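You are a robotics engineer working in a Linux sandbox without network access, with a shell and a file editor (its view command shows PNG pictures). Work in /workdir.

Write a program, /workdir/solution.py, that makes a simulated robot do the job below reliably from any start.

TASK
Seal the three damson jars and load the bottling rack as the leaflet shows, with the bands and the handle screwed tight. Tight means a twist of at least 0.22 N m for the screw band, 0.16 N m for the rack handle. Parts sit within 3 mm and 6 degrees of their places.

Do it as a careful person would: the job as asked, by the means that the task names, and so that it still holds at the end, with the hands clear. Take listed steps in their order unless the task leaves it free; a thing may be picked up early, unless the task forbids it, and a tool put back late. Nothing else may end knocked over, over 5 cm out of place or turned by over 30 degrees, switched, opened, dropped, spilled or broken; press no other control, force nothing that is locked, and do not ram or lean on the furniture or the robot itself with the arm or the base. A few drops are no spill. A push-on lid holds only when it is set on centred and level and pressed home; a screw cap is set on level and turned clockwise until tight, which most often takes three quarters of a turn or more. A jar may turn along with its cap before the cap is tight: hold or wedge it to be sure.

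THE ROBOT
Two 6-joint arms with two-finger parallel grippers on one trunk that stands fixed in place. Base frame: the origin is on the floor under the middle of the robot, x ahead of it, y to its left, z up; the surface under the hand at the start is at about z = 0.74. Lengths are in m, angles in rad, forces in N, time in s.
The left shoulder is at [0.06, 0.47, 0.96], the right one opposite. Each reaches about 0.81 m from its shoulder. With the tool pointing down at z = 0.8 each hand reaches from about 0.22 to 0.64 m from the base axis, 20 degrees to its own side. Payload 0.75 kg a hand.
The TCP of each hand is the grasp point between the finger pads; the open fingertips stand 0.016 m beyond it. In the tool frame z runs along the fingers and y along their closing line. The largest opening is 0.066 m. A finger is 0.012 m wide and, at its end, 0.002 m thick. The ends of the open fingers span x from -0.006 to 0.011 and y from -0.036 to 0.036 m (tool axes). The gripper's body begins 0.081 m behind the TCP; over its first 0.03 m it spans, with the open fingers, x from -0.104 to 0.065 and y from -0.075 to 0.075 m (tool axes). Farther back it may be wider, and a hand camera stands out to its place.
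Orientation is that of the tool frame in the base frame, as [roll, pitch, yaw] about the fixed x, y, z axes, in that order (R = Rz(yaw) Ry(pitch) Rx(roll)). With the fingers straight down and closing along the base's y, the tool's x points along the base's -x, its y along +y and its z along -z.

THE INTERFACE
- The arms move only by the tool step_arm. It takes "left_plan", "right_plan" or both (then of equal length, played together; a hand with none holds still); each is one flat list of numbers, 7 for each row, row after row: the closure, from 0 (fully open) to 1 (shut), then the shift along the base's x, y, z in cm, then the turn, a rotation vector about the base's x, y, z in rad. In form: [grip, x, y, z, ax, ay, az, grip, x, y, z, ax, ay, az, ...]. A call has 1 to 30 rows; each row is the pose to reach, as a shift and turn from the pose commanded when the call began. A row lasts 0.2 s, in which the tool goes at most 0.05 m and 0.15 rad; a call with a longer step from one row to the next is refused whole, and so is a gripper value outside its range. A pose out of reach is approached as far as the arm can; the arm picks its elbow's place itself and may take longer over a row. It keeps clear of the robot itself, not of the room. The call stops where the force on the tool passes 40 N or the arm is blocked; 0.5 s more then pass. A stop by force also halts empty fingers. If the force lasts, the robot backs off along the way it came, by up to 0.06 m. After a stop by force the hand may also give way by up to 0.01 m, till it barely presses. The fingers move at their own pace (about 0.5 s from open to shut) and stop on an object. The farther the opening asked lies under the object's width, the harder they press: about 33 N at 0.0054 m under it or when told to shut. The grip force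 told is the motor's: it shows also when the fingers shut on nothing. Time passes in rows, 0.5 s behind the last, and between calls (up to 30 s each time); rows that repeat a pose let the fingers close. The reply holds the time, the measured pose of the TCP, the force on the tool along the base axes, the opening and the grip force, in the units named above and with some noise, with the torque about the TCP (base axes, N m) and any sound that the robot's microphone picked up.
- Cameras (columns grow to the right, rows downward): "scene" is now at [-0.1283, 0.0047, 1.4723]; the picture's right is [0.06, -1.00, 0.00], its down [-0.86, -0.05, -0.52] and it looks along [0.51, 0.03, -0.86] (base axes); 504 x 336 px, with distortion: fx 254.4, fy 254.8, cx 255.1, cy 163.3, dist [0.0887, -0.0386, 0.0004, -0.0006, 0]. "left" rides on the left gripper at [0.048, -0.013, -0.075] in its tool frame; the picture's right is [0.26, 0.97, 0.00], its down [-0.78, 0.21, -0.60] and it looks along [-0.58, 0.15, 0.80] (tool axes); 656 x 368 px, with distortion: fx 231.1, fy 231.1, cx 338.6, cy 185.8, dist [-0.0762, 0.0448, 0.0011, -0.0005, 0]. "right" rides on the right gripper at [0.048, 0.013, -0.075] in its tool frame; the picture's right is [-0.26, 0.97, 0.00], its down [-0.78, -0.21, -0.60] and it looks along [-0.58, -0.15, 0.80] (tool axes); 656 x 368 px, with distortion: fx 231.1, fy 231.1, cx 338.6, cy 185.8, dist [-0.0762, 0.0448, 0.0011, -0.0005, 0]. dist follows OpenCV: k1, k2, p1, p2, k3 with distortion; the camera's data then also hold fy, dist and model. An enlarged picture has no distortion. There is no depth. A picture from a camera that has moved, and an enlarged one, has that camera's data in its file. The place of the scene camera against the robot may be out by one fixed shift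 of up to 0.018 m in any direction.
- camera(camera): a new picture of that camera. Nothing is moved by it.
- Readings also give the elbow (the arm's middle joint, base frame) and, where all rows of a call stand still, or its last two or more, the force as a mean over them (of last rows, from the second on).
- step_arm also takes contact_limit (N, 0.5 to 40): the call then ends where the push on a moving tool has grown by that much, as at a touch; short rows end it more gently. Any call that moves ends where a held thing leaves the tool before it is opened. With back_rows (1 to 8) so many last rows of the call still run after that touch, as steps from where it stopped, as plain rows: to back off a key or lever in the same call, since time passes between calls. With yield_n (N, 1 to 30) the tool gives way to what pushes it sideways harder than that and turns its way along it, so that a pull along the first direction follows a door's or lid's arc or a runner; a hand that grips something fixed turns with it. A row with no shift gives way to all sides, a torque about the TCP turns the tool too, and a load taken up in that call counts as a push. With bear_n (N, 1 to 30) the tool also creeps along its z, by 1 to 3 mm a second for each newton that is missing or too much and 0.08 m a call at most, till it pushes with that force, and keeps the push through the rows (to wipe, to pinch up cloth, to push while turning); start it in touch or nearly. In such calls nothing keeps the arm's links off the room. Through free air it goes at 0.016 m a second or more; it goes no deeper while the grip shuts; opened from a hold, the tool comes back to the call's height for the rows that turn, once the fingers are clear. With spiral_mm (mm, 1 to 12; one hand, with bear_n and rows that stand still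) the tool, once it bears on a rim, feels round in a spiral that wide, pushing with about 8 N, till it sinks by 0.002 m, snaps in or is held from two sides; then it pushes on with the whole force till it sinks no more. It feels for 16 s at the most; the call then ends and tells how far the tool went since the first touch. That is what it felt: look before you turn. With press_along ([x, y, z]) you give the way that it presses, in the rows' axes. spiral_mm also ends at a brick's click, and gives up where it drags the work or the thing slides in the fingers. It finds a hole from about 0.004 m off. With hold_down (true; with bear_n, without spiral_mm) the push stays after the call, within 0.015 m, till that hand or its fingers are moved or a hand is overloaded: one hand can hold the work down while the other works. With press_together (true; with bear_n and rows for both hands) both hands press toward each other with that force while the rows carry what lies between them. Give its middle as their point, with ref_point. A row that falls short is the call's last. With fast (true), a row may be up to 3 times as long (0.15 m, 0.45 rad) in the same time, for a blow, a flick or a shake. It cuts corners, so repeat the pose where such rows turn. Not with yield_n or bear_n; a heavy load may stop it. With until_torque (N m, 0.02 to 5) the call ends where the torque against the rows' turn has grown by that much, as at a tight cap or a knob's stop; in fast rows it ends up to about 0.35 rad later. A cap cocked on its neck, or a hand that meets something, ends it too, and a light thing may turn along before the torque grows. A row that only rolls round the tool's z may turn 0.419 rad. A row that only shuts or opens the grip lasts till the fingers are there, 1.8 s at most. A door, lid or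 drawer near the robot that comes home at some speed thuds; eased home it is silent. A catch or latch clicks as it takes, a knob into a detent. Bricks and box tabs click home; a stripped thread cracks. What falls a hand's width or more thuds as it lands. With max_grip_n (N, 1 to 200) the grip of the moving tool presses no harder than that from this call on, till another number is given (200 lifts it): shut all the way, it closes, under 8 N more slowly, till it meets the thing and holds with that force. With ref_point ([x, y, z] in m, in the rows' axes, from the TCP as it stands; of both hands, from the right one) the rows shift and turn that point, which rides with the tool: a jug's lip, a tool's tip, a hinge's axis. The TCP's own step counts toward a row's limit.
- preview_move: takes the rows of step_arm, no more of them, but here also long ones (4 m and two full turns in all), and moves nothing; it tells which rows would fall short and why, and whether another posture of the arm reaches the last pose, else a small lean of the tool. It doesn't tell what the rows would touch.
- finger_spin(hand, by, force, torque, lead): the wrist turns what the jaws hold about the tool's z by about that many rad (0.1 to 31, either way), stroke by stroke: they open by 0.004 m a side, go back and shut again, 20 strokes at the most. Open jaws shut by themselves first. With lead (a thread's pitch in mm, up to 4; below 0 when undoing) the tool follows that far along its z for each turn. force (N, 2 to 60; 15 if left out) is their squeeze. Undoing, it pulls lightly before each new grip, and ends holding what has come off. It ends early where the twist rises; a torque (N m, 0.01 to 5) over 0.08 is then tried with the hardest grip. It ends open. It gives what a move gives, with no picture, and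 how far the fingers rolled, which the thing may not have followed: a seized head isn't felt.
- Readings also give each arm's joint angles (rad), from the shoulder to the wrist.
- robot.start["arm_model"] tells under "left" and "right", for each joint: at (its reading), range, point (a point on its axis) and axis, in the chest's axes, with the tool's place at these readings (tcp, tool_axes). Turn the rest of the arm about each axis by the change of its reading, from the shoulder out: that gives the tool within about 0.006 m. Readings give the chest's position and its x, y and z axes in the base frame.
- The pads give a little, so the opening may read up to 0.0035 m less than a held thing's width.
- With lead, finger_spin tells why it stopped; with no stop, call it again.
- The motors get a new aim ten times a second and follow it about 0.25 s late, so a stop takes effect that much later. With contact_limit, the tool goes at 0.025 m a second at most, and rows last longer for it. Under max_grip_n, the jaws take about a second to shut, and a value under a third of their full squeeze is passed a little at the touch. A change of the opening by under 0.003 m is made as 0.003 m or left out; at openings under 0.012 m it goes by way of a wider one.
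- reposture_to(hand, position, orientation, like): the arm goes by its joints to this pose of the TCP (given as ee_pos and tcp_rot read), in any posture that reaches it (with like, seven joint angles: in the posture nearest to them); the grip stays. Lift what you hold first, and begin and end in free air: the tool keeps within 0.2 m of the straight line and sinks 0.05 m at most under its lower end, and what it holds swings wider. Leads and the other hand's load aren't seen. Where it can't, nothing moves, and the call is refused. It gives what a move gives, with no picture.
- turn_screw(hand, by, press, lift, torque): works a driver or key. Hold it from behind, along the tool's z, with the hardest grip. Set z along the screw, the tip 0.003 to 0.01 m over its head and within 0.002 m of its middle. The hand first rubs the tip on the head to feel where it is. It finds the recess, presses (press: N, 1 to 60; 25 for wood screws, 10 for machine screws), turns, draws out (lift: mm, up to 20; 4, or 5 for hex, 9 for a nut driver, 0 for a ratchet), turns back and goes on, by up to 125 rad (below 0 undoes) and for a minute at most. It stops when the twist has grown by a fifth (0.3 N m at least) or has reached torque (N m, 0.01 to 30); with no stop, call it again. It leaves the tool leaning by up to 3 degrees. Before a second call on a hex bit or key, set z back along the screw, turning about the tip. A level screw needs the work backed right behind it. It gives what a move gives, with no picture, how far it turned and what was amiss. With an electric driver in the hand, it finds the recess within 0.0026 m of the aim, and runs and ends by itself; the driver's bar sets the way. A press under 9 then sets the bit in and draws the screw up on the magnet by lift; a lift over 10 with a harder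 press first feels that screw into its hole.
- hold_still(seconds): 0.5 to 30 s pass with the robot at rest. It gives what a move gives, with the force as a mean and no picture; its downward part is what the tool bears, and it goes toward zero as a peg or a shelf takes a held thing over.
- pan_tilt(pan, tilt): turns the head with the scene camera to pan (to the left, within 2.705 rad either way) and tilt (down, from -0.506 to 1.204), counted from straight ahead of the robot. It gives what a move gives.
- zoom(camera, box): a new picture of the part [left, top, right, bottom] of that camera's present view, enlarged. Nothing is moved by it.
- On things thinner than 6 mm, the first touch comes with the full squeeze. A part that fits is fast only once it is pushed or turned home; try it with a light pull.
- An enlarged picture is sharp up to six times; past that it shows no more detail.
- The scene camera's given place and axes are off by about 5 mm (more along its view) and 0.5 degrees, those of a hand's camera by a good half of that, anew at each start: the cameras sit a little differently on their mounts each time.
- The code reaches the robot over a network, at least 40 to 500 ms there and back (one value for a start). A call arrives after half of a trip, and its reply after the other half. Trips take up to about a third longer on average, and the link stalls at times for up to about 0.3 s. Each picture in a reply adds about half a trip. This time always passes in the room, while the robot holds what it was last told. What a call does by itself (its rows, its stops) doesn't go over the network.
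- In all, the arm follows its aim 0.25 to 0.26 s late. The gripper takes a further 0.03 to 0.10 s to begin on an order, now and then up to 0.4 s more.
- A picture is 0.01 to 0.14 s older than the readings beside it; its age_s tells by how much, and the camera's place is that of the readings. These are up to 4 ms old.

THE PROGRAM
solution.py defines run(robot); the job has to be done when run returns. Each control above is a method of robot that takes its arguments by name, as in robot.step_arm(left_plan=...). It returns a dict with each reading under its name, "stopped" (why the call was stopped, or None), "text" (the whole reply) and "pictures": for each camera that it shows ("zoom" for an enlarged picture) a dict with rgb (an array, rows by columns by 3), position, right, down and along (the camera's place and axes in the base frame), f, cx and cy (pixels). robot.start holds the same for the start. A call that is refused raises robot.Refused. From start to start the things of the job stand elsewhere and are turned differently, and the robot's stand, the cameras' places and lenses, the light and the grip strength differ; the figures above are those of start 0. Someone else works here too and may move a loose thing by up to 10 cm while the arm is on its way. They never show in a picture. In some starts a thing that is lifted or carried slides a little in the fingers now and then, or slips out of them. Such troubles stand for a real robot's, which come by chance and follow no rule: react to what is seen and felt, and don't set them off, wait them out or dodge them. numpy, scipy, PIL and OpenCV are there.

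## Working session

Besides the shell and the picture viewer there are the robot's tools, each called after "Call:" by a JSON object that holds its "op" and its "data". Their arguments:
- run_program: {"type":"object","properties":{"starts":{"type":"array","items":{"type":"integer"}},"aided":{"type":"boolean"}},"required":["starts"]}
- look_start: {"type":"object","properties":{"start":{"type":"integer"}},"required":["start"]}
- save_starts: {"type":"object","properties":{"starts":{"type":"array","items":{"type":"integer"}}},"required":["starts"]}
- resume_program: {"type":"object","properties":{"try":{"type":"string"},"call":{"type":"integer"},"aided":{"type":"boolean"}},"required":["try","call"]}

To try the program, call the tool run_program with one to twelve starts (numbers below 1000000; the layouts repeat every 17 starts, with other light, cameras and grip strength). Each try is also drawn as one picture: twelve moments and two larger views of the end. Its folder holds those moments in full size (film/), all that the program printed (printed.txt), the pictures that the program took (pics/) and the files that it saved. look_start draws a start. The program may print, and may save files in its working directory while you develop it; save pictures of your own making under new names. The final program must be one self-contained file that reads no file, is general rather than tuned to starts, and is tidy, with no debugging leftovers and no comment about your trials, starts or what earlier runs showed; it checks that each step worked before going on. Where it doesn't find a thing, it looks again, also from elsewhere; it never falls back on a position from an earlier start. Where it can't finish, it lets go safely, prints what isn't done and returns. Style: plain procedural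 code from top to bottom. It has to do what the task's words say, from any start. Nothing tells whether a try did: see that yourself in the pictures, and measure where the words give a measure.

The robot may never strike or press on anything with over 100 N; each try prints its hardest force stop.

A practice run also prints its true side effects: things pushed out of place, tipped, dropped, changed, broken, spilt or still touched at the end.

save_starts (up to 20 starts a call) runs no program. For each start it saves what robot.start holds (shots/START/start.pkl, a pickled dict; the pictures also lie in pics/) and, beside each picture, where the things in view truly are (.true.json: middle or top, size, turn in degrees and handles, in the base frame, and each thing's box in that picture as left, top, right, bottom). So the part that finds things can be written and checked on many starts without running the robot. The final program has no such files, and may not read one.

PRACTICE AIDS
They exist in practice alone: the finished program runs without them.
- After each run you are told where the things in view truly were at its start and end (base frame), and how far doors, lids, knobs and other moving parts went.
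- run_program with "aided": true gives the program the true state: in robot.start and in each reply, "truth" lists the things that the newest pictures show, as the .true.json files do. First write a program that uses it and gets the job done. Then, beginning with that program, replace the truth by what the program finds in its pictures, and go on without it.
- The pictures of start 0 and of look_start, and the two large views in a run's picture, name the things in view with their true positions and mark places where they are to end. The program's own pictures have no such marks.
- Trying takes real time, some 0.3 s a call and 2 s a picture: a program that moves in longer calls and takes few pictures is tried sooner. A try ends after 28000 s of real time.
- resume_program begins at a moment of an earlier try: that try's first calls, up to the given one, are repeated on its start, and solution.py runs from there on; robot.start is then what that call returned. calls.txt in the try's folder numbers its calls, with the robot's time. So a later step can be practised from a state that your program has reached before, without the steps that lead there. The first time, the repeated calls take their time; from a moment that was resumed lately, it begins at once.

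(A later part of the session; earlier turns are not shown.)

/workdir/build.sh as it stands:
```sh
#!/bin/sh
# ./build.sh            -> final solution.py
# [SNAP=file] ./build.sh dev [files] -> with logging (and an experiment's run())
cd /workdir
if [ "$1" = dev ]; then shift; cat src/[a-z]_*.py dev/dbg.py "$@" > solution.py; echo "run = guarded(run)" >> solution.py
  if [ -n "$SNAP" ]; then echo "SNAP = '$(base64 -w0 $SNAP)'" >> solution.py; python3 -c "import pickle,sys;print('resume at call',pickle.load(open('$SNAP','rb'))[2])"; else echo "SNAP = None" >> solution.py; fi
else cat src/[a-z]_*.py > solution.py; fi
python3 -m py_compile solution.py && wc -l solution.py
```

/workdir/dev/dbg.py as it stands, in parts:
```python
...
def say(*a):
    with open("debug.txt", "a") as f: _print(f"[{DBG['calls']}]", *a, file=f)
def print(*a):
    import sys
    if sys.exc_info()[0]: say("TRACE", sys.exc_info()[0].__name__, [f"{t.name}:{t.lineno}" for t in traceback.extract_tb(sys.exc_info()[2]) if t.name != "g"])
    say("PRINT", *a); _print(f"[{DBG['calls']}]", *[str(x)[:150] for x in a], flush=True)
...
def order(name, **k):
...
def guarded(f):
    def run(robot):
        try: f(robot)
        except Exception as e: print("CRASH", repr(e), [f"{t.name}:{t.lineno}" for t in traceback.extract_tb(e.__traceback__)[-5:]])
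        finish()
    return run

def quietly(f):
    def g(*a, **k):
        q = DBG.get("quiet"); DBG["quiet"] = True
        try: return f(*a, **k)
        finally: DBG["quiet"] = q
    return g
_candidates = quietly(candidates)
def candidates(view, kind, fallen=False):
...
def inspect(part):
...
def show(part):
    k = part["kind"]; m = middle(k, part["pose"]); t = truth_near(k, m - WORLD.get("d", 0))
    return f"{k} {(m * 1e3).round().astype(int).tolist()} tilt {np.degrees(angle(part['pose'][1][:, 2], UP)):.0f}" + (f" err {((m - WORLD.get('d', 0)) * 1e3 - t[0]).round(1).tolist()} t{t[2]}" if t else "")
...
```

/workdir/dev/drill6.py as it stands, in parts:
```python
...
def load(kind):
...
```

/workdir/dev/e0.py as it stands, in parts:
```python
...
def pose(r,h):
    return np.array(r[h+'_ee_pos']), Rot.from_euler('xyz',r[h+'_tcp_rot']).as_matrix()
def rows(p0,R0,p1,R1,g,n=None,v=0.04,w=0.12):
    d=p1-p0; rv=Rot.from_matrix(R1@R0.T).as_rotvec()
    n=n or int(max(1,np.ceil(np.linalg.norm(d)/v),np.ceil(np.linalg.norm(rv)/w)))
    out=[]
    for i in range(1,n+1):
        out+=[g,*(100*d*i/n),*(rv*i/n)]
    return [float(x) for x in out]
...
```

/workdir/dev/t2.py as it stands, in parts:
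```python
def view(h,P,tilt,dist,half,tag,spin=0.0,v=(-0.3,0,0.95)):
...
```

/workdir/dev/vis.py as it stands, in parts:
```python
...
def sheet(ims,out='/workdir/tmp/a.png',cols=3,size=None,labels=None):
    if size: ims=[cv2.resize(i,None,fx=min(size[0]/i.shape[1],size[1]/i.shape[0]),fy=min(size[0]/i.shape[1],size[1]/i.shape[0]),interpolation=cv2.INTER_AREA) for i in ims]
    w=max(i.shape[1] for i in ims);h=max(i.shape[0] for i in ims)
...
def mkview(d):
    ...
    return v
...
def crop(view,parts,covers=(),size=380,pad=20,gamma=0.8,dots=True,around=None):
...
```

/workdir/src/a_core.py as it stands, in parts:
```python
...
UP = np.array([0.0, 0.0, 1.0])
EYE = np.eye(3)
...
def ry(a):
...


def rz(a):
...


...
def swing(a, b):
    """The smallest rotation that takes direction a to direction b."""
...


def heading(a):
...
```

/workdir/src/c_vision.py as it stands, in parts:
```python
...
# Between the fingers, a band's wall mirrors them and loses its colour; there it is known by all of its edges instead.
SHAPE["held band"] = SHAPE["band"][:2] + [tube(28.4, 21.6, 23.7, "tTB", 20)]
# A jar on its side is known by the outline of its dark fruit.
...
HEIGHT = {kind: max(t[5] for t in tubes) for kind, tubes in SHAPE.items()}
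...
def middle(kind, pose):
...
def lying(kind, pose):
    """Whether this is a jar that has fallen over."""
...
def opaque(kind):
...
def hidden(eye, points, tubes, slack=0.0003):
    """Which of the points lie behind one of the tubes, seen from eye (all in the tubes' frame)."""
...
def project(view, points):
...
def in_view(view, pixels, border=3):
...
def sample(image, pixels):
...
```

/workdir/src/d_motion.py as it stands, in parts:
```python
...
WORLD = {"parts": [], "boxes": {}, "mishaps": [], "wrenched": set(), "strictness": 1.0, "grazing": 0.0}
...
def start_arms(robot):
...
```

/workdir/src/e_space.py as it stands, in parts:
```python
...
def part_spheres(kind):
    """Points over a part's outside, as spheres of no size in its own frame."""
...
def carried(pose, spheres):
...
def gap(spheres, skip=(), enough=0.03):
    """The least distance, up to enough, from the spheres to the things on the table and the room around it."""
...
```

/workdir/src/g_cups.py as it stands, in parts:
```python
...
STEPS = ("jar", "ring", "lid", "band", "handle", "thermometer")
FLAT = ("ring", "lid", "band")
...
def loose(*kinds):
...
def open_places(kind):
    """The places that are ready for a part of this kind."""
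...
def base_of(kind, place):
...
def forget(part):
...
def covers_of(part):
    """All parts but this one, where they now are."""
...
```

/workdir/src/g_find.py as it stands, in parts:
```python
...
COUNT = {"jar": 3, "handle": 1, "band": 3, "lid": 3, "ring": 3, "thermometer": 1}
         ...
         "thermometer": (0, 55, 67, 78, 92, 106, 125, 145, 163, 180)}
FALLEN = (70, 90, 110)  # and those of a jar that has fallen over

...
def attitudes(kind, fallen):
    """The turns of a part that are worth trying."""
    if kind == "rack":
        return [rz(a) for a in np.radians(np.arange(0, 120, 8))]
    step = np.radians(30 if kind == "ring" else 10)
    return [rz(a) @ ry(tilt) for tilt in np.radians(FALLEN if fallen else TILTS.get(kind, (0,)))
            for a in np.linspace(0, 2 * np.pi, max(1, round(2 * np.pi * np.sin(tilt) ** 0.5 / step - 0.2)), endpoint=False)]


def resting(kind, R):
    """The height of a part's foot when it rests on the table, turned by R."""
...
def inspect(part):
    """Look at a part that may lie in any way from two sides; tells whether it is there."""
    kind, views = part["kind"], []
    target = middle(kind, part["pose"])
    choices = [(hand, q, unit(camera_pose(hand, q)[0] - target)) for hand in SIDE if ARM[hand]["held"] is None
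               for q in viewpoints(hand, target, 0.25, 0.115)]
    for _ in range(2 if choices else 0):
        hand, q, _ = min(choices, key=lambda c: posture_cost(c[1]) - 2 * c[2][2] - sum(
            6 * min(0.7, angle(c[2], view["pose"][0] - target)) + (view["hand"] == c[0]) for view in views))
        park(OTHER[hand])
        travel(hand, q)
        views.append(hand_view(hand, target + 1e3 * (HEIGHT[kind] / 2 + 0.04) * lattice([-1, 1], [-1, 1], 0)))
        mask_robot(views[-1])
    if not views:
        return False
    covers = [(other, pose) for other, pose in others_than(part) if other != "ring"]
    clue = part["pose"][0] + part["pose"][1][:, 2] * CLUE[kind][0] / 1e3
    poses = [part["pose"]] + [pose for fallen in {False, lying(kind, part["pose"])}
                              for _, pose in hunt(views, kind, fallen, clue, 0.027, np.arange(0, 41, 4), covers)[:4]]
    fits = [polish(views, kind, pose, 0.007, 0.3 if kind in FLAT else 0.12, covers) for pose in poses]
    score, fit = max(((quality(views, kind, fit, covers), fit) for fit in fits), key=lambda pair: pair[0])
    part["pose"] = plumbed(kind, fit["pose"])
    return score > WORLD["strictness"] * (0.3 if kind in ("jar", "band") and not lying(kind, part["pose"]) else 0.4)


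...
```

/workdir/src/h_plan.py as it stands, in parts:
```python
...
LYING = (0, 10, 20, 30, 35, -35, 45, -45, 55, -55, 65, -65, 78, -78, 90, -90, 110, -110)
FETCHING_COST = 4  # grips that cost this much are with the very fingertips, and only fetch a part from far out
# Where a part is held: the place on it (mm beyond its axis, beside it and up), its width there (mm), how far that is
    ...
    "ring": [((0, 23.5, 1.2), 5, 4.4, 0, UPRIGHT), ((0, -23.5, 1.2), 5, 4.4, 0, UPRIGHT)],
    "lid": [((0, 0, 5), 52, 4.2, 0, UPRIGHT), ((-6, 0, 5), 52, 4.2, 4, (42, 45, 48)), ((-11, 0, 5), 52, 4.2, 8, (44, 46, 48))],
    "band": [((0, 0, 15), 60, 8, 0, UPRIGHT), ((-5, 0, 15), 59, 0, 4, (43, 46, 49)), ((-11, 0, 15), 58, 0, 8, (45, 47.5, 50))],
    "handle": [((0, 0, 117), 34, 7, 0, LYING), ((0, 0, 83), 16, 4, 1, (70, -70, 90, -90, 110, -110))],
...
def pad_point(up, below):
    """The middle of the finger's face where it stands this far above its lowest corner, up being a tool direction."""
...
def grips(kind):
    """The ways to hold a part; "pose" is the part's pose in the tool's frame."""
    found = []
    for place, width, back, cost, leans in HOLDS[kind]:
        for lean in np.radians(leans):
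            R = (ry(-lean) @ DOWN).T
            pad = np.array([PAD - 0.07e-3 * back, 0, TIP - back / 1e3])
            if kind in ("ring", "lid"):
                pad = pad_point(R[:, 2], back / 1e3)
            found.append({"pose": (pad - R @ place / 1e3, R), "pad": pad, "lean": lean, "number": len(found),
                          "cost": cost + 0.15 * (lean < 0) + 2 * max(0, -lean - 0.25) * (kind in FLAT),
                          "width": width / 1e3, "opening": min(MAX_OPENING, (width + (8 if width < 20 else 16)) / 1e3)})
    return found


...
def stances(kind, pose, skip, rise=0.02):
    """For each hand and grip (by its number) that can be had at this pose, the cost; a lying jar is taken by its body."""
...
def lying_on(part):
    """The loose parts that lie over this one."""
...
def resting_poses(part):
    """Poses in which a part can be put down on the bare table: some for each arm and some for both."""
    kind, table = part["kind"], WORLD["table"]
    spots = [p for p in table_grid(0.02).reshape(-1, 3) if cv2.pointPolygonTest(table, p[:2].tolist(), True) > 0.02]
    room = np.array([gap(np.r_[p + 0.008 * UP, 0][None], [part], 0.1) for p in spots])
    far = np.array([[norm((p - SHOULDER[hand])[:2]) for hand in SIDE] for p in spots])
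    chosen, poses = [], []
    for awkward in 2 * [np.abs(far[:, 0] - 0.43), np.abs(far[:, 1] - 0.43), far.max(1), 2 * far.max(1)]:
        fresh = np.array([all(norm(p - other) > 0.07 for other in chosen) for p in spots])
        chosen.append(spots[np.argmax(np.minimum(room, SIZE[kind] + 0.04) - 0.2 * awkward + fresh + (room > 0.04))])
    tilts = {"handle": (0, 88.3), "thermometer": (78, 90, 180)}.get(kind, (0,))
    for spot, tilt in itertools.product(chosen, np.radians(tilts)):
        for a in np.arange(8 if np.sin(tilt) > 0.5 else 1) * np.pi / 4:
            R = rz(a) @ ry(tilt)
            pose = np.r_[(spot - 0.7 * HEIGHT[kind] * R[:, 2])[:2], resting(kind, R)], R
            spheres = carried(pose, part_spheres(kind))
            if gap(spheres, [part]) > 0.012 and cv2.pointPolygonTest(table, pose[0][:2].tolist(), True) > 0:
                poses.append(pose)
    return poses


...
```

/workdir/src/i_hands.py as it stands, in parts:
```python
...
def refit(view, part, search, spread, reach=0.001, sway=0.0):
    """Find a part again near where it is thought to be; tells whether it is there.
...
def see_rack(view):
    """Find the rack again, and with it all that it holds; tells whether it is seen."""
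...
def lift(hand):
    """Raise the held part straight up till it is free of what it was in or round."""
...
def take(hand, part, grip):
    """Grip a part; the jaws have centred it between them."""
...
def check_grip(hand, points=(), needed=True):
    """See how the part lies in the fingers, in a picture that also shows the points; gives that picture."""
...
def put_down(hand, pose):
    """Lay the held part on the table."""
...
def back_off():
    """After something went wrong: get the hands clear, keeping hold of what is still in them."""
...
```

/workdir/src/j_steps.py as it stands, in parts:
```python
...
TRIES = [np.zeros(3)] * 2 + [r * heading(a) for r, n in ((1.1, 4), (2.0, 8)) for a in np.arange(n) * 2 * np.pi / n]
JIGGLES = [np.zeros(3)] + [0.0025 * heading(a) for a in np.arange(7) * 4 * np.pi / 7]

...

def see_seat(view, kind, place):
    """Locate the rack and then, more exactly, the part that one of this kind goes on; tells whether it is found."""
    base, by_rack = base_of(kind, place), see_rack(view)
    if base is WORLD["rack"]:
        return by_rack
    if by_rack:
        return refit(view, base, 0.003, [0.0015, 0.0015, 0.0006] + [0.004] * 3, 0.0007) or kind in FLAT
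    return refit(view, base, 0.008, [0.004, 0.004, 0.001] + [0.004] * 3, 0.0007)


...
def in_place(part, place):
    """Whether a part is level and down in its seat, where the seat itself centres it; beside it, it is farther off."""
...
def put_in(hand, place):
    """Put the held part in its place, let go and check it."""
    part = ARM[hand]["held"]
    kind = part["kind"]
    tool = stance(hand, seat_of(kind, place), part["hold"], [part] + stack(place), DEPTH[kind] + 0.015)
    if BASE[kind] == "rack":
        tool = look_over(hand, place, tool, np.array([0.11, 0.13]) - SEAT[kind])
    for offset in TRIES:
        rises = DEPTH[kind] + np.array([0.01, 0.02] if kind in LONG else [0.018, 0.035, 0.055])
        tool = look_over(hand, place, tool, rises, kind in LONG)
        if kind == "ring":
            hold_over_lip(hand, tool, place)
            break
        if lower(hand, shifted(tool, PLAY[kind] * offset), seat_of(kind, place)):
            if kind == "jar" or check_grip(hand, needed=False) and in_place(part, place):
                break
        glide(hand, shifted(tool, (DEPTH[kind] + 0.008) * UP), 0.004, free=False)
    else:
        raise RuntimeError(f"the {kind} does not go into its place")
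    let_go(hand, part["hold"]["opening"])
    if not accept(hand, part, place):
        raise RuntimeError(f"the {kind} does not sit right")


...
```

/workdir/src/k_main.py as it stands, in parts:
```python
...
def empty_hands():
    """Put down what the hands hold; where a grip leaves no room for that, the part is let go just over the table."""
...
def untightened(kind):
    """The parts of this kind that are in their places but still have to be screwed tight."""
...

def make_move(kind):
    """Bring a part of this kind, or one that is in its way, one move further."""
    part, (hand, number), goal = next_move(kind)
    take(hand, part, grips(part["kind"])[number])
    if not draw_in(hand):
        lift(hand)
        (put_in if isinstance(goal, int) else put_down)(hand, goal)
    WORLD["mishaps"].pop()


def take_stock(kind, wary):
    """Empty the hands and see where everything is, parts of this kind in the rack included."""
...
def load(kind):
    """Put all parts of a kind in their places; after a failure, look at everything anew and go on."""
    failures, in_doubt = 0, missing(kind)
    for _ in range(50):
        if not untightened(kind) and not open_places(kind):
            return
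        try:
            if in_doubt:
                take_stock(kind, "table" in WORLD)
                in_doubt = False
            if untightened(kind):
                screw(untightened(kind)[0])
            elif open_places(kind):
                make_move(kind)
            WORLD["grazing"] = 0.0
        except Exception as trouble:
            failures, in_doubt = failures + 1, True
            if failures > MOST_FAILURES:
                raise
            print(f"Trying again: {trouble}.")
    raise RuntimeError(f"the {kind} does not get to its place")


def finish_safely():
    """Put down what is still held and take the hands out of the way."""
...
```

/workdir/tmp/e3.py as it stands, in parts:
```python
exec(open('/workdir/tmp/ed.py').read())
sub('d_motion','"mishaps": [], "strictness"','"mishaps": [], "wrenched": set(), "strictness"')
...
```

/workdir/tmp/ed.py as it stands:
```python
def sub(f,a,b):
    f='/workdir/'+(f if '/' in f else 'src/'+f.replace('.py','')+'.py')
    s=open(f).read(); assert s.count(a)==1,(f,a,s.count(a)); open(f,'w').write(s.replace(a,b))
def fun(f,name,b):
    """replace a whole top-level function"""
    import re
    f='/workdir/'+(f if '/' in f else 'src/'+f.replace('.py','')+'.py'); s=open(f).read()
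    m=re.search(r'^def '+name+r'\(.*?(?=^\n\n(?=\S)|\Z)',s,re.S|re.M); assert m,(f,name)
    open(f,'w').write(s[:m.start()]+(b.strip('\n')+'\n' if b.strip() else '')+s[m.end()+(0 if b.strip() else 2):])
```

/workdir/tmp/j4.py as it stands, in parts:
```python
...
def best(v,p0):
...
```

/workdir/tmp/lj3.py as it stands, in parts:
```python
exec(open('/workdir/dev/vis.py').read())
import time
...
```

```bash
cd /workdir && cat > tmp/hue.py <<'E'
exec(open('/workdir/dev/vis.py').read())
def tint_at(view,points,covers):
    eye=view['pose'][0]; keep=in_view(view,project(view,points))
    for other,(p,R) in covers: keep&=~hidden(R.T@(eye-p),(points-p)@R,opaque(other),-0.001)
    if keep.sum()<6: return None
    r,g,b=np.median(sample(view['log'],project(view,points[keep])[None])[0],axis=0); return keep.sum(),r-g,g-(r+b)/2,(r+g+b)/3-np.median(view['log'][~view['mask']].mean(1))
circle=np.array([heading(a) for a in np.arange(36)*np.pi/18]); rows=[]
for run in sorted(glob.glob('/workdir/runs/0[345][0-9]_*/log.pkl')):
    if int(run.split('/')[3][:3])<39: continue
    L=pickle.load(open(run,'rb'))
    for d in L['views']:
        ks=[f['parts'][0][0] for f in d['fits']]
        if 'rack' not in ks or 'hand' not in d or len(set(ks))<2: continue
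        first,last=ks[0],ks[-1]; f=d['fits'][-1] if last!='jar' else d['fits'][ks.index('jar')]
        if (first,last) in (('held band','lid'),('lid','ring'),('ring','jar')): pose=f['parts'][0][1]; cov=[c for c in f['covers'] if c[0]!='jar' and not (c[0]=='ring' and last=='lid')]; top=pose[0]+HEIGHT[last]*UP; tag=last
        elif (first,last)==('rack','band'): pose=f['fit']['pose']; cov=[('band',pose)]; top=pose[0]+0.018*UP; tag='lid in band'
        else: continue
        v=mkview(d); ringp=(top if last=='ring' else top-0.008*UP if last=='jar' else top-0.0096*UP)+0.0235*circle
        if last=='jar': top=top-0.008*UP
        mid=np.vstack([top+r*circle[::2] for r in (0.007,0.014)])
        rows.append((tag,run.split('/')[3],d['id'],tint_at(v,ringp,cov),tint_at(v,mid,cov),f['fit']['good']))
pickle.dump(rows,open('/workdir/tmp/hue.pkl','wb'))
for tag in ('jar','ring','lid','lid in band'):
    for j,name in ((3,'rim'),(4,'mid')):
        R=[r for r in rows if r[0]==tag]; A=np.array([r[j] for r in R if r[j]])
        if len(A): print(tag,name,len(R),len(A),*[f"\n    {n} {np.percentile(A[:,k],[0,1,5,50,95,99,100])}" for k,n in ((1,'r-g'),(2,'green'),(3,'bright'))])
E
timeout 560 python3 tmp/hue.py
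```

```text
jar rim 159 159 
    r-g [-0.16 -0.15 -0.13 -0.04  0.07  0.12  0.17] 
    green [-0.05 -0.04 -0.    0.08  0.15  0.17  0.18] 
    bright [-0.78 -0.76 -0.68 -0.38 -0.09  0.06  0.11]
jar mid 159 159 
    r-g [0.06 0.07 0.11 0.22 0.32 0.34 0.39] 
    green [-0.29 -0.25 -0.24 -0.16 -0.08 -0.06 -0.03] 
    bright [-1.26 -1.22 -1.16 -1.   -0.68 -0.61 -0.61]
ring rim 188 188 
    r-g [0.46 0.54 0.61 0.74 0.83 0.85 0.86] 
    green [-0.2  -0.19 -0.18 -0.14 -0.09 -0.07 -0.03] 
    bright [-0.91 -0.85 -0.75 -0.58 -0.18 -0.09 -0.02]
ring mid 188 188 
    r-g [0.04 0.06 0.09 0.17 0.29 0.33 0.33] 
    green [-0.24 -0.22 -0.21 -0.13 -0.06 -0.01  0.01] 
    bright [-1.22 -1.19 -1.1  -0.9  -0.61 -0.46 -0.4 ]
lid rim 296 296 
    r-g [-0.19 -0.16 -0.12 -0.03  0.09  0.15  0.82] 
    green [-0.18  0.    0.03  0.09  0.15  0.17  0.19] 
    bright [-0.53 -0.48 -0.42 -0.16 -0.03  0.08  0.18]
lid mid 296 290 
    r-g [-0.3  -0.29 -0.27 -0.18 -0.08 -0.03  0.28] 
    green [-0.18  0.05  0.06  0.17  0.21  0.22  0.22] 
    bright [-0.82 -0.47 -0.41 -0.11  0.05  0.21  0.51]
lid in band rim 368 366 
    r-g [-0.3  -0.27 -0.25 -0.2  -0.1  -0.06  0.79] 
    green [-0.21  0.06  0.11  0.19  0.22  0.23  0.23] 
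    bright [-1.22 -0.61 -0.48 -0.24  0.    0.17  0.29]
lid in band mid 368 368 
    r-g [-0.3  -0.29 -0.26 -0.21 -0.12 -0.05  0.41] 
    green [-0.26  0.06  0.11  0.2   0.22  0.22  0.22] 
    bright [-1.21 -0.52 -0.46 -0.23 -0.    0.17  0.48]
```

```bash
cd /workdir && python3 - <<'E'
import pickle,numpy as np
rows=pickle.load(open('tmp/hue.pkl','rb')); np.set_printoptions(precision=2,suppress=True)
lid=[r for r in rows if r[0].startswith('lid') and r[4]]; bare=np.array([r[4] for r in rows if r[0] in('ring','jar') and r[4]])
for r in lid:
    if r[4][2]<0.06 or r[4][1]>-0.04: print(r[:3],np.array(r[4]),round(r[5],2))
A=np.array([r[4] for r in lid if not(r[1].startswith('055') and r[2]>100 and r[4][2]<-0.1)])
for a in (0,0.25,0.5,0.75,1):
    f=lambda X:(1-a)*X[:,2]-a*X[:,1]; print(a,np.sort(f(A))[:4],np.sort(f(bare))[-4:])
E
```

```text
('lid', '039_start150', 100) [36.   -0.09  0.06  0.51] 0.98
('lid in band', '039_start150', 102) [31.   -0.08  0.05  0.48] 0.81
('lid in band', '039_start162', 86) [31.   -0.1   0.06  0.15] 0.85
('lid', '039_start162', 108) [36.   -0.1   0.05  0.08] 0.87
('lid', '039_start162', 120) [36.   -0.09  0.05  0.13] 0.86
('lid', '040_start184', 84) [36.   -0.03  0.06  0.02] 0.93
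('lid', '040_start184', 87) [36.   -0.03  0.06  0.01] 0.91
('lid', '040_start184', 88) [36.   -0.03  0.06  0.01] 0.92
('lid in band', '040_start184', 90) [31.   -0.01  0.05  0.07] 0.75
('lid', '040_start184', 112) [36.   -0.03  0.06  0.24] 0.86
('lid', '040_start184', 129) [36.   -0.03  0.06  0.  ] 0.83
('lid', '041_start202', 76) [36.   -0.03  0.06  0.02] 0.85
('lid', '042_start189', 91) [36.   -0.11  0.06  0.01] 0.91
('lid in band', '044_start0', 138) [34.   -0.03  0.08  0.  ] 0.87
('lid in band', '045_start14', 89) [34.   -0.1   0.06 -0.07] 0.81
('lid', '055_start233', 106) [ 6.    0.28 -0.18 -0.82] 0.43
('lid in band', '055_start233', 108) [36.    0.27 -0.12 -1.21] 0.58
('lid in band', '055_start233', 117) [36.    0.41 -0.26 -1.04] 0.83
0 [0.05 0.05 0.05 0.05] [-0.02 -0.01 -0.01  0.01]
0.25 [0.04 0.05 0.05 0.05] [-0.02 -0.02 -0.02 -0.01]
0.5 [0.03 0.04 0.04 0.05] [-0.04 -0.03 -0.03 -0.03]
0.75 [0.02 0.03 0.04 0.04] [-0.05 -0.04 -0.04 -0.04]
1 [0.01 0.03 0.03 0.03] [-0.06 -0.06 -0.05 -0.04]
```

```bash
cd /workdir && python3 - <<'E'
exec(open('/workdir/tmp/ed.py').read())
# (1) presence checks
sub('j_steps','''JIGGLES = [''','''# How far (m) from its axis a seated part shows its colour, in which mix of the log red, green and blue, and how much.
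HUE = {"ring": ((0.0235,), (1, -1, 0), 0.32), "lid": ((0.008, 0.016), (-0.75, 1, -0.25), -0.01)}
JIGGLES = [''')
fun('j_steps','see_seat','''def check_still_on(view, part):
    """Make sure that a ring or a lid is still on its jar, as far as the view shows it."""
    radii, mix, least = HUE[part["kind"]]
    eye, top = view["pose"][0], part["pose"][0] + HEIGHT[part["kind"]] * UP
    points = np.array([top + r * heading(a) for r in radii for a in np.arange(36) * np.pi / 18])
    shown = in_view(view, project(view, points))
    for kind, (p, R) in covers_of(part):
        shown &= ~hidden(R.T @ (eye - p), (points - p) @ R, opaque(kind), -0.001)
    if shown.sum() > 9 and np.median(sample(view["log"], project(view, points[None, shown])) @ mix) < least:
        forget(part)
        raise RuntimeError(f"the {part['kind']} has gone from its jar")


def see_seat(view, kind, place):
    """Locate the rack and then, more exactly, the part that one of this kind goes on; tells whether it is found."""
    base, by_rack = base_of(kind, place), see_rack(view)
    if base is WORLD["rack"]:
        return by_rack
    if not by_rack:
        return refit(view, base, 0.008, [0.004, 0.004, 0.001] + [0.004] * 3, 0.0007)
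    if base["kind"] in HUE:
        check_still_on(view, base)
    return refit(view, base, 0.003, [0.0015, 0.0015, 0.0006] + [0.004] * 3, 0.0007) or kind in FLAT
''')
sub('j_steps','''            if kind == "jar" or check_grip(hand, needed=False) and in_place(part, place):
                break
''','''            view = None if kind == "jar" else check_grip(hand, needed=False)
            if kind == "band" and in_place(part, place):
                check_still_on(view, base_of(kind, place))
            if kind == "jar" or in_place(part, place):
                break
''')
sub('k_main','''def make_move(kind):''','''def steps_left():
    """The kinds of parts that are not all in their places and, where they have a thread, tight."""
    done = [part["kind"] for part in WORLD["parts"] if part.get("done")]
    return [kind for kind in STEPS if done.count(kind) < COUNT[kind] or untightened(kind)]


def make_move(kind):''')
sub('k_main','''    """Put all parts of a kind in their places; after a failure, look at everything anew and go on."""''',
'''    """Put all parts of a kind in their places, unless an earlier step comes undone; after a failure, look anew and go on."""''')
sub('k_main','''        if not untightened(kind) and not open_places(kind):
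            return''','''        if steps_left()[:1] != [kind]:
            return''')
fun('k_main','run','''def run(robot):
    try:
        start_arms(robot)
        order("pan_tilt", pan=0.08, tilt=0.9)
        for _ in range(3 * len(STEPS)):
            if steps_left():
                load(steps_left()[0])
    except Exception as trouble:
        print(f"Giving up: {trouble}.")
    finish_safely()
    twists = [f"{part['kind']} {part['twist']:.2f}" for part in WORLD["parts"] if part.get("tight")]
    print(f"Not done: {', '.join(steps_left())}." if steps_left() else f"The rack is loaded. Twists (N m): {', '.join(twists)}.")
''')
# (2) turning over
sub('h_plan','''FETCHING_COST = 4''','''UPSIDE_DOWN = (135, -135, 140, -140, 146, -146)
FETCHING_COST = 4''')
sub('h_plan','''((-11, 0, 5), 52, 4.2, 8, (44, 46, 48))],''','''((-11, 0, 5), 52, 4.2, 8, (44, 46, 48)),
            ((0, 0, 4.2), 52, 4.2, 1, UPSIDE_DOWN)],''')
sub('h_plan','''((-11, 0, 15), 58, 0, 8, (45, 47.5, 50))],''','''((-11, 0, 15), 58, 0, 8, (45, 47.5, 50)),
             ((0, 0, 9), 60, 8, 1, UPSIDE_DOWN)],''')
sub('h_plan','''pad = pad_point(R[:, 2], back / 1e3)''','''pad = pad_point(np.sign(np.cos(lean)) * R[:, 2], back / 1e3)''')
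sub('h_plan','''2 * max(0, -lean - 0.25) * (kind in FLAT)''','''2 * max(0, -lean - 0.25) * (kind in FLAT and lean > -1.5)''')
sub('h_plan','''    """Poses in which a part can be put down on the bare table: some for each arm and some for both."""''',
'''    """Poses in which a part can be put down on the bare table: some for each arm and some for both.

    A lid or band that is upside down is righted by way of standing it on its edge.
    """''')
sub('h_plan','''    tilts = {"handle": (0, 88.3), "thermometer": (78, 90, 180)}.get(kind, (0,))''',
'''    on_edge = kind in ("lid", "band") and part["pose"][1][2, 2] < 0.7
    tilts = {"handle": (0, 88.3), "thermometer": (78, 90, 180)}.get(kind, (0, 90) if on_edge else (0,))''')
sub('g_find','''FALLEN = (70, 90, 110)  # and those of a jar that has fallen over''','''FALLEN = {"jar": (70, 90, 110), "lid": (90, 180), "band": (90, 180)}  # and those of parts that have fallen over''')
sub('g_find','''np.radians(FALLEN if fallen''','''np.radians(FALLEN[kind] if fallen''')
sub('g_find','''for fallen in {False, lying(kind, part["pose"])}''','''for fallen in {False, kind in ("lid", "band") or lying(kind, part["pose"])}''')
E
cat > dev/drill8.py <<'E'
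def bring(part, tilt):
    kind = part["kind"]; starts = stances(kind, part["pose"], [part]); best = (np.inf,)
    spots = {tuple(middle(kind, p)[:2].round(2)) for p in resting_poses(dict(part, pose=(part["pose"][0], EYE))) }
    for spot in spots:
        for a in np.arange(8 if tilt == 90 else 1) * np.pi / 4:
            R = rz(a) @ ry(np.radians(tilt)); pose = np.r_[spot, resting(kind, R)], R
            if gap(carried(pose, part_spheres(kind)), [part]) < 0.025: continue
            here = stances(kind, pose, [part]); nxt = [c for k, c in here.items() if abs(grips(kind)[k[1]]["lean"]) > 2] if tilt == 90 else [0]
            for key in set(here) & set(starts):
                c = here[key] + starts[key] + min(nxt, default=99)
                if c < best[0]: best = c, key, pose
    c, key, pose = best; say("BRING", kind, tilt, round(c, 1), key[0], round(np.degrees(grips(kind)[key[1]]["lean"])))
    take(key[0], part, grips(kind)[key[1]]); lift(key[0]); put_down(key[0], pose); WORLD["mishaps"].pop(); say("BROUGHT", show(part))
def peek(part, tag):
    pose = part["pose"]; say("PEEK", tag); ok = inspect(part); print("peek", tag, ok, show(part)); part["pose"] = pose
def load(kind):
    if "table" in WORLD: raise RuntimeError("end of drill")
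    take_stock("jar", False)
    for kind in ("lid", "band"):
        part = min((p for p in loose(kind) if not lying_on(p)), key=lambda p: min(stances(kind, p["pose"], [p]).values(), default=99))
        try:
            peek(part, "up"); bring(part, 90); peek(part, "side"); bring(part, 180); peek(part, "down")
        except Exception as e: print("DRILL", repr(e)); back_off(); empty_hands()
    for part in loose("lid"):
        if part["pose"][1][2, 2] > 0.9: peek(part, "up")
E
./build.sh dev dev/drill8.py; grep -n "^wrap(\"next_move\"" dev/dbg.py | cut -c1-400
```

```text
2732 solution.py
118:wrap("next_move", mark, lambda r, kind: say("PLAN", show(r[0]), r[1][0], "lean", round(np.degrees(grips(r[0]["kind"])[r[1][1]]["lean"])), "w", grips(r[0]["kind"])[r[1][1]]["width"], "->", r[2] if isinstance(r[2], int) else (r[2][0] * 1e3, r[2][1][:, 2])))
```

Call:
{"op": "run_program", "data": {"starts": [232,184,237], "aided": true}}

```text
start 232: the program ran to its end; ended at 491 s after 222 calls; force stops 0; side effects: none; picture: runs/056_start232/film.png
truly, at the start (base frame, m): bottling rack middle [0.387, 0.113, 0.757], turned -93.0 degrees; damson jar middle [0.601, 0.182, 0.786], turned -32.0 degrees; rubber ring middle [0.451, -0.088, 0.759], turned -93.0 degrees; glass lid middle [0.29, -0.067, 0.745], turned 9.0 degrees; damson jar middle [0.451, 0.433, 0.786], turned 66.0 degrees; rubber ring middle [0.447, -0.173, 0.759], turned -93.0 degrees; glass lid middle [0.349, -0.159, 0.745], turned -85.0 degrees; damson jar middle [0.286, 0.551, 0.786], turned -101.0 degrees; rubber ring middle [0.442, -0.257, 0.759], turned -93.0 degrees; glass lid middle [0.335, -0.283, 0.745], turned -41.0 degrees; bottling thermometer middle [0.534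, -0.06, 0.755], turned -34.0 degrees; screw band middle [0.48, 0.559, 0.751], turned -130.0 degrees; screw band middle [0.36, 0.321, 0.751], turned 135.0 degrees; screw band middle [0.517, 0.322, 0.751], turned 132.0 degrees; rack handle middle [0.628, 0.092, 0.756], turned 152.0 degrees; ring rest middle [0.447, -0.173, 0.749], turned -93.0 degrees
truly, at the end (base frame, m): bottling rack middle [0.387, 0.113, 0.757], turned -93.0 degrees; damson jar middle [0.601, 0.182, 0.786], turned -32.0 degrees; rubber ring middle [0.451, -0.088, 0.759], turned -93.0 degrees; glass lid middle [0.29, -0.067, 0.745], turned 9.0 degrees; damson jar middle [0.451, 0.433, 0.786], turned 66.0 degrees; rubber ring middle [0.447, -0.173, 0.759], turned -93.0 degrees; glass lid middle [0.361, -0.139, 0.745], turned 41.0 degrees; damson jar middle [0.286, 0.551, 0.786], turned -101.0 degrees; rubber ring middle [0.442, -0.257, 0.759], turned -93.0 degrees; glass lid middle [0.335, -0.283, 0.745], turned -41.0 degrees; bottling thermometer middle [0.534, -0.06, 0.755], turned -34.0 degrees; screw band middle [0.456, 0.536, 0.751], turned -71.0 degrees; screw band middle [0.36, 0.321, 0.751], turned 135.0 degrees; screw band middle [0.517, 0.322, 0.751], turned 132.0 degrees; rack handle middle [0.628, 0.092, 0.756], turned 152.0 degrees; ring rest middle [0.447, -0.173, 0.749], turned -93.0 degrees
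[113] peek up True lid [343, -158, 746] tilt 178 err [0.7, 0.0, 0.8] t0
[137] peek side True lid [373, -213, 767] tilt 89 err [0.3, -0.0, 0.8] t90
[160] peek down True lid [354, -137, 747] tilt 1 err [0.4, 0.8, 1.6] t180
[165] peek up True band [473, 561, 755] tilt 1 err [-0.5, 0.5, 4.3] t0
[187] peek side True band [435, 288, 771] tilt 91 err [0.3, -1.5, 1.2] t89
[211] peek down True band [449, 537, 754] tilt 179 err [-0.4, -0.6, 3.0] t180
[216] peek up True lid [284, -67, 746] tilt 179 err [0.4, -1.2, 0.9] t0
[220] peek up True lid [329, -281, 746] tilt 178 err [1.4, 1.0, 1.0] t0
[220] Giving up: end of drill.
[222] Not done: jar, ring, lid, band, handle, thermometer.
[222] done  t 490.6 real 472 cpu 106 pictures 53

start 184: the program ran to its end; ended at 577 s after 221 calls; force stops 0; side effects: none; picture: runs/056_start184/film.png
truly, at the start (base frame, m): bottling rack middle [0.466, 0.039, 0.757], turned -83.0 degrees; damson jar middle [0.312, 0.31, 0.786], turned -163.0 degrees; rubber ring middle [0.511, -0.185, 0.767], turned -85.0 degrees; glass lid middle [0.322, -0.19, 0.745], turned -115.0 degrees; damson jar middle [0.632, 0.32, 0.786], turned 24.0 degrees; rubber ring middle [0.462, -0.274, 0.759], turned -93.0 degrees; glass lid middle [0.575, -0.37, 0.745], turned 40.0 degrees; damson jar middle [0.462, 0.231, 0.786], turned 89.0 degrees; rubber ring middle [0.458, -0.359, 0.759], turned -93.0 degrees; glass lid middle [0.337, -0.322, 0.745], turned -119.0 degrees; bottling thermometer middle [0.533, -0.189, 0.789], turned 29.0 degrees; screw band middle [0.504, 0.53, 0.751], turned -128.0 degrees; screw band middle [0.398, 0.427, 0.751], turned -173.0 degrees; screw band middle [0.648, 0.063, 0.751], turned 153.0 degrees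; rack handle middle [0.316, -0.296, 0.756], turned -69.0 degrees; ring rest middle [0.462, -0.274, 0.749], turned -93.0 degrees
truly, at the end (base frame, m): bottling rack middle [0.466, 0.039, 0.757], turned -83.0 degrees; damson jar middle [0.312, 0.31, 0.786], turned -163.0 degrees; rubber ring middle [0.511, -0.185, 0.767], turned -85.0 degrees; glass lid middle [0.358, -0.201, 0.745], turned -23.0 degrees; damson jar middle [0.632, 0.32, 0.786], turned 24.0 degrees; rubber ring middle [0.462, -0.274, 0.759], turned -93.0 degrees; glass lid middle [0.575, -0.37, 0.745], turned 40.0 degrees; damson jar middle [0.462, 0.231, 0.786], turned 89.0 degrees; rubber ring middle [0.458, -0.359, 0.759], turned -93.0 degrees; glass lid middle [0.337, -0.322, 0.745], turned -119.0 degrees; bottling thermometer middle [0.533, -0.189, 0.789], turned 29.0 degrees; screw band middle [0.342, 0.178, 0.751], turned -68.0 degrees; screw band middle [0.398, 0.427, 0.751], turned -173.0 degrees; screw band middle [0.648, 0.063, 0.751], turned 153.0 degrees; rack handle middle [0.316, -0.296, 0.756], turned -69.0 degrees; ring rest middle [0.462, -0.274, 0.749], turned -93.0 degrees
[110] peek up True lid [316, -189, 746] tilt 0 err [2.3, 0.3, 1.0] t0
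[133] peek side True lid [372, -112, 767] tilt 90 err [1.0, 0.3, 0.7] t90
[156] peek down True lid [352, -200, 747] tilt 1 err [2.5, 0.1, 2.0] t180
[161] peek up True band [495, 533, 755] tilt 2 err [-0.9, 2.2, 3.8] t0
[184] peek side True band [491, 428, 772] tilt 89 err [0.0, 0.7, 1.8] t90
[210] peek down True band [333, 180, 753] tilt 177 err [-0.6, 0.7, 1.6] t180
[215] peek up True lid [571, -367, 746] tilt 2 err [4.1, 2.2, 1.3] t0
[219] peek up True lid [331, -321, 746] tilt 180 err [3.0, 0.0, 0.9] t0
[219] Giving up: end of drill.
[221] Not done: jar, ring, lid, band, handle, thermometer.
[221] done  t 576.4 real 530 cpu 118 pictures 56

start 237: the program ran to its end; ended at 547 s after 211 calls; force stops 0; side effects: none; picture: runs/056_start237/film.png
truly, at the start (base frame, m): bottling rack middle [0.35, 0.09, 0.757], turned -90.0 degrees; damson jar middle [0.525, 0.278, 0.786], turned 63.0 degrees; rubber ring middle [0.392, -0.124, 0.759], turned -89.0 degrees; glass lid middle [0.28, -0.108, 0.745], turned -147.0 degrees; damson jar middle [0.367, 0.288, 0.786], turned 24.0 degrees; rubber ring middle [0.393, -0.209, 0.759], turned -89.0 degrees; glass lid middle [0.606, -0.27, 0.745], turned 53.0 degrees; damson jar middle [0.22, 0.385, 0.786], turned -65.0 degrees; rubber ring middle [0.395, -0.294, 0.759], turned -89.0 degrees; glass lid middle [0.299, -0.235, 0.745], turned 115.0 degrees; bottling thermometer middle [0.24, -0.112, 0.752], turned 43.0 degrees; screw band middle [0.309, 0.459, 0.751], turned 170.0 degrees; screw band middle [0.552, 0.396, 0.751], turned 1.0 degrees; screw band middle [0.51, 0.565, 0.751], turned 45.0 degrees; rack handle middle [0.57, 0.087, 0.764], turned 2.0 degrees; ring rest middle [0.393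, -0.209, 0.749], turned -89.0 degrees
truly, at the end (base frame, m): bottling rack middle [0.35, 0.09, 0.757], turned -90.0 degrees; damson jar middle [0.525, 0.278, 0.786], turned 63.0 degrees; rubber ring middle [0.392, -0.124, 0.759], turned -89.0 degrees; glass lid middle [0.28, -0.108, 0.745], turned -147.0 degrees; damson jar middle [0.367, 0.288, 0.786], turned 24.0 degrees; rubber ring middle [0.393, -0.209, 0.759], turned -89.0 degrees; glass lid middle [0.606, -0.27, 0.745], turned 53.0 degrees; damson jar middle [0.22, 0.385, 0.786], turned -65.0 degrees; rubber ring middle [0.395, -0.294, 0.759], turned -89.0 degrees; glass lid middle [0.307, -0.202, 0.745], turned 168.0 degrees; bottling thermometer middle [0.24, -0.112, 0.752], turned 43.0 degrees; screw band middle [0.309, 0.459, 0.751], turned 170.0 degrees; screw band middle [0.552, 0.396, 0.751], turned 1.0 degrees; screw band middle [0.455, 0.359, 0.751], turned 112.0 degrees; rack handle middle [0.57, 0.087, 0.764], turned 2.0 degrees; ring rest middle [0.393, -0.209, 0.749], turned -89.0 degrees
[104] peek up True lid [300, -232, 746] tilt 3 err [-0.5, 2.3, 0.8] t0
[127] peek side True lid [512, -261, 766] tilt 90 err [-3.2, -0.6, 0.0] t90
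[150] peek down True lid [308, -199, 746] tilt 178 err [-0.6, 1.9, 1.1] t180
[155] peek up True band [506, 566, 753] tilt 2 err [-5.0, 0.4, 2.2] t0
[177] peek side True band [454, 454, 769] tilt 89 err [-3.0, 0.6, -0.9] t90
[200] peek down True band [453, 361, 752] tilt 179 err [-3.4, 1.1, 1.5] t180
[205] peek up True lid [280, -106, 745] tilt 179 err [-0.8, 1.4, 0.3] t0
[209] peek up True lid [604, -268, 742] tilt 1 err [-3.1, 1.5, -2.8] t0
[209] Giving up: end of drill.
[211] Not done: jar, ring, lid, band, handle, thermometer.
[211] done  t 547.0 real 501 cpu 106 pictures 53
```

```bash
cd /workdir && cat > tmp/lids.py <<'E'
exec(open('/workdir/dev/vis.py').read())
import re
data=[]
for run in sorted(glob.glob('/workdir/runs/056_*')):
    L=pickle.load(open(run+'/log.pkl','rb')); txt=open(run+'/debug.txt').read()
    for m in re.finditer(r'inspect v(\d+) lid True .* t(\d+)\n',txt):
        i,t=int(m.group(1)),int(m.group(2))
        if t in(0,180):
            pose=L['views'][i]['fits'][-1]['fit']['pose']; c=middle('lid',pose); a=pose[1][:,2]*np.sign(pose[1][2,2])
            data.append((run[-3:],t,[L['views'][i],L['views'][i+1]],(c-a*HEIGHT['lid']/2,swing(UP,a))))
pickle.dump(data,open('/workdir/tmp/lids.pkl','wb'))
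ims=[];lab=[]
for run,t,vs,pose in data:
    if t==180 or not any(l.startswith(run+' t0') for l in lab):
        for d in vs: ims.append(crop(mkview(d),[('lid',pose)],size=360,pad=8,gamma=1,dots=False)); lab.append(f'{run} t{t}')
sheet(ims,cols=4,labels=lab)
E
python3 tmp/lids.py
```

```text
(no output)
```

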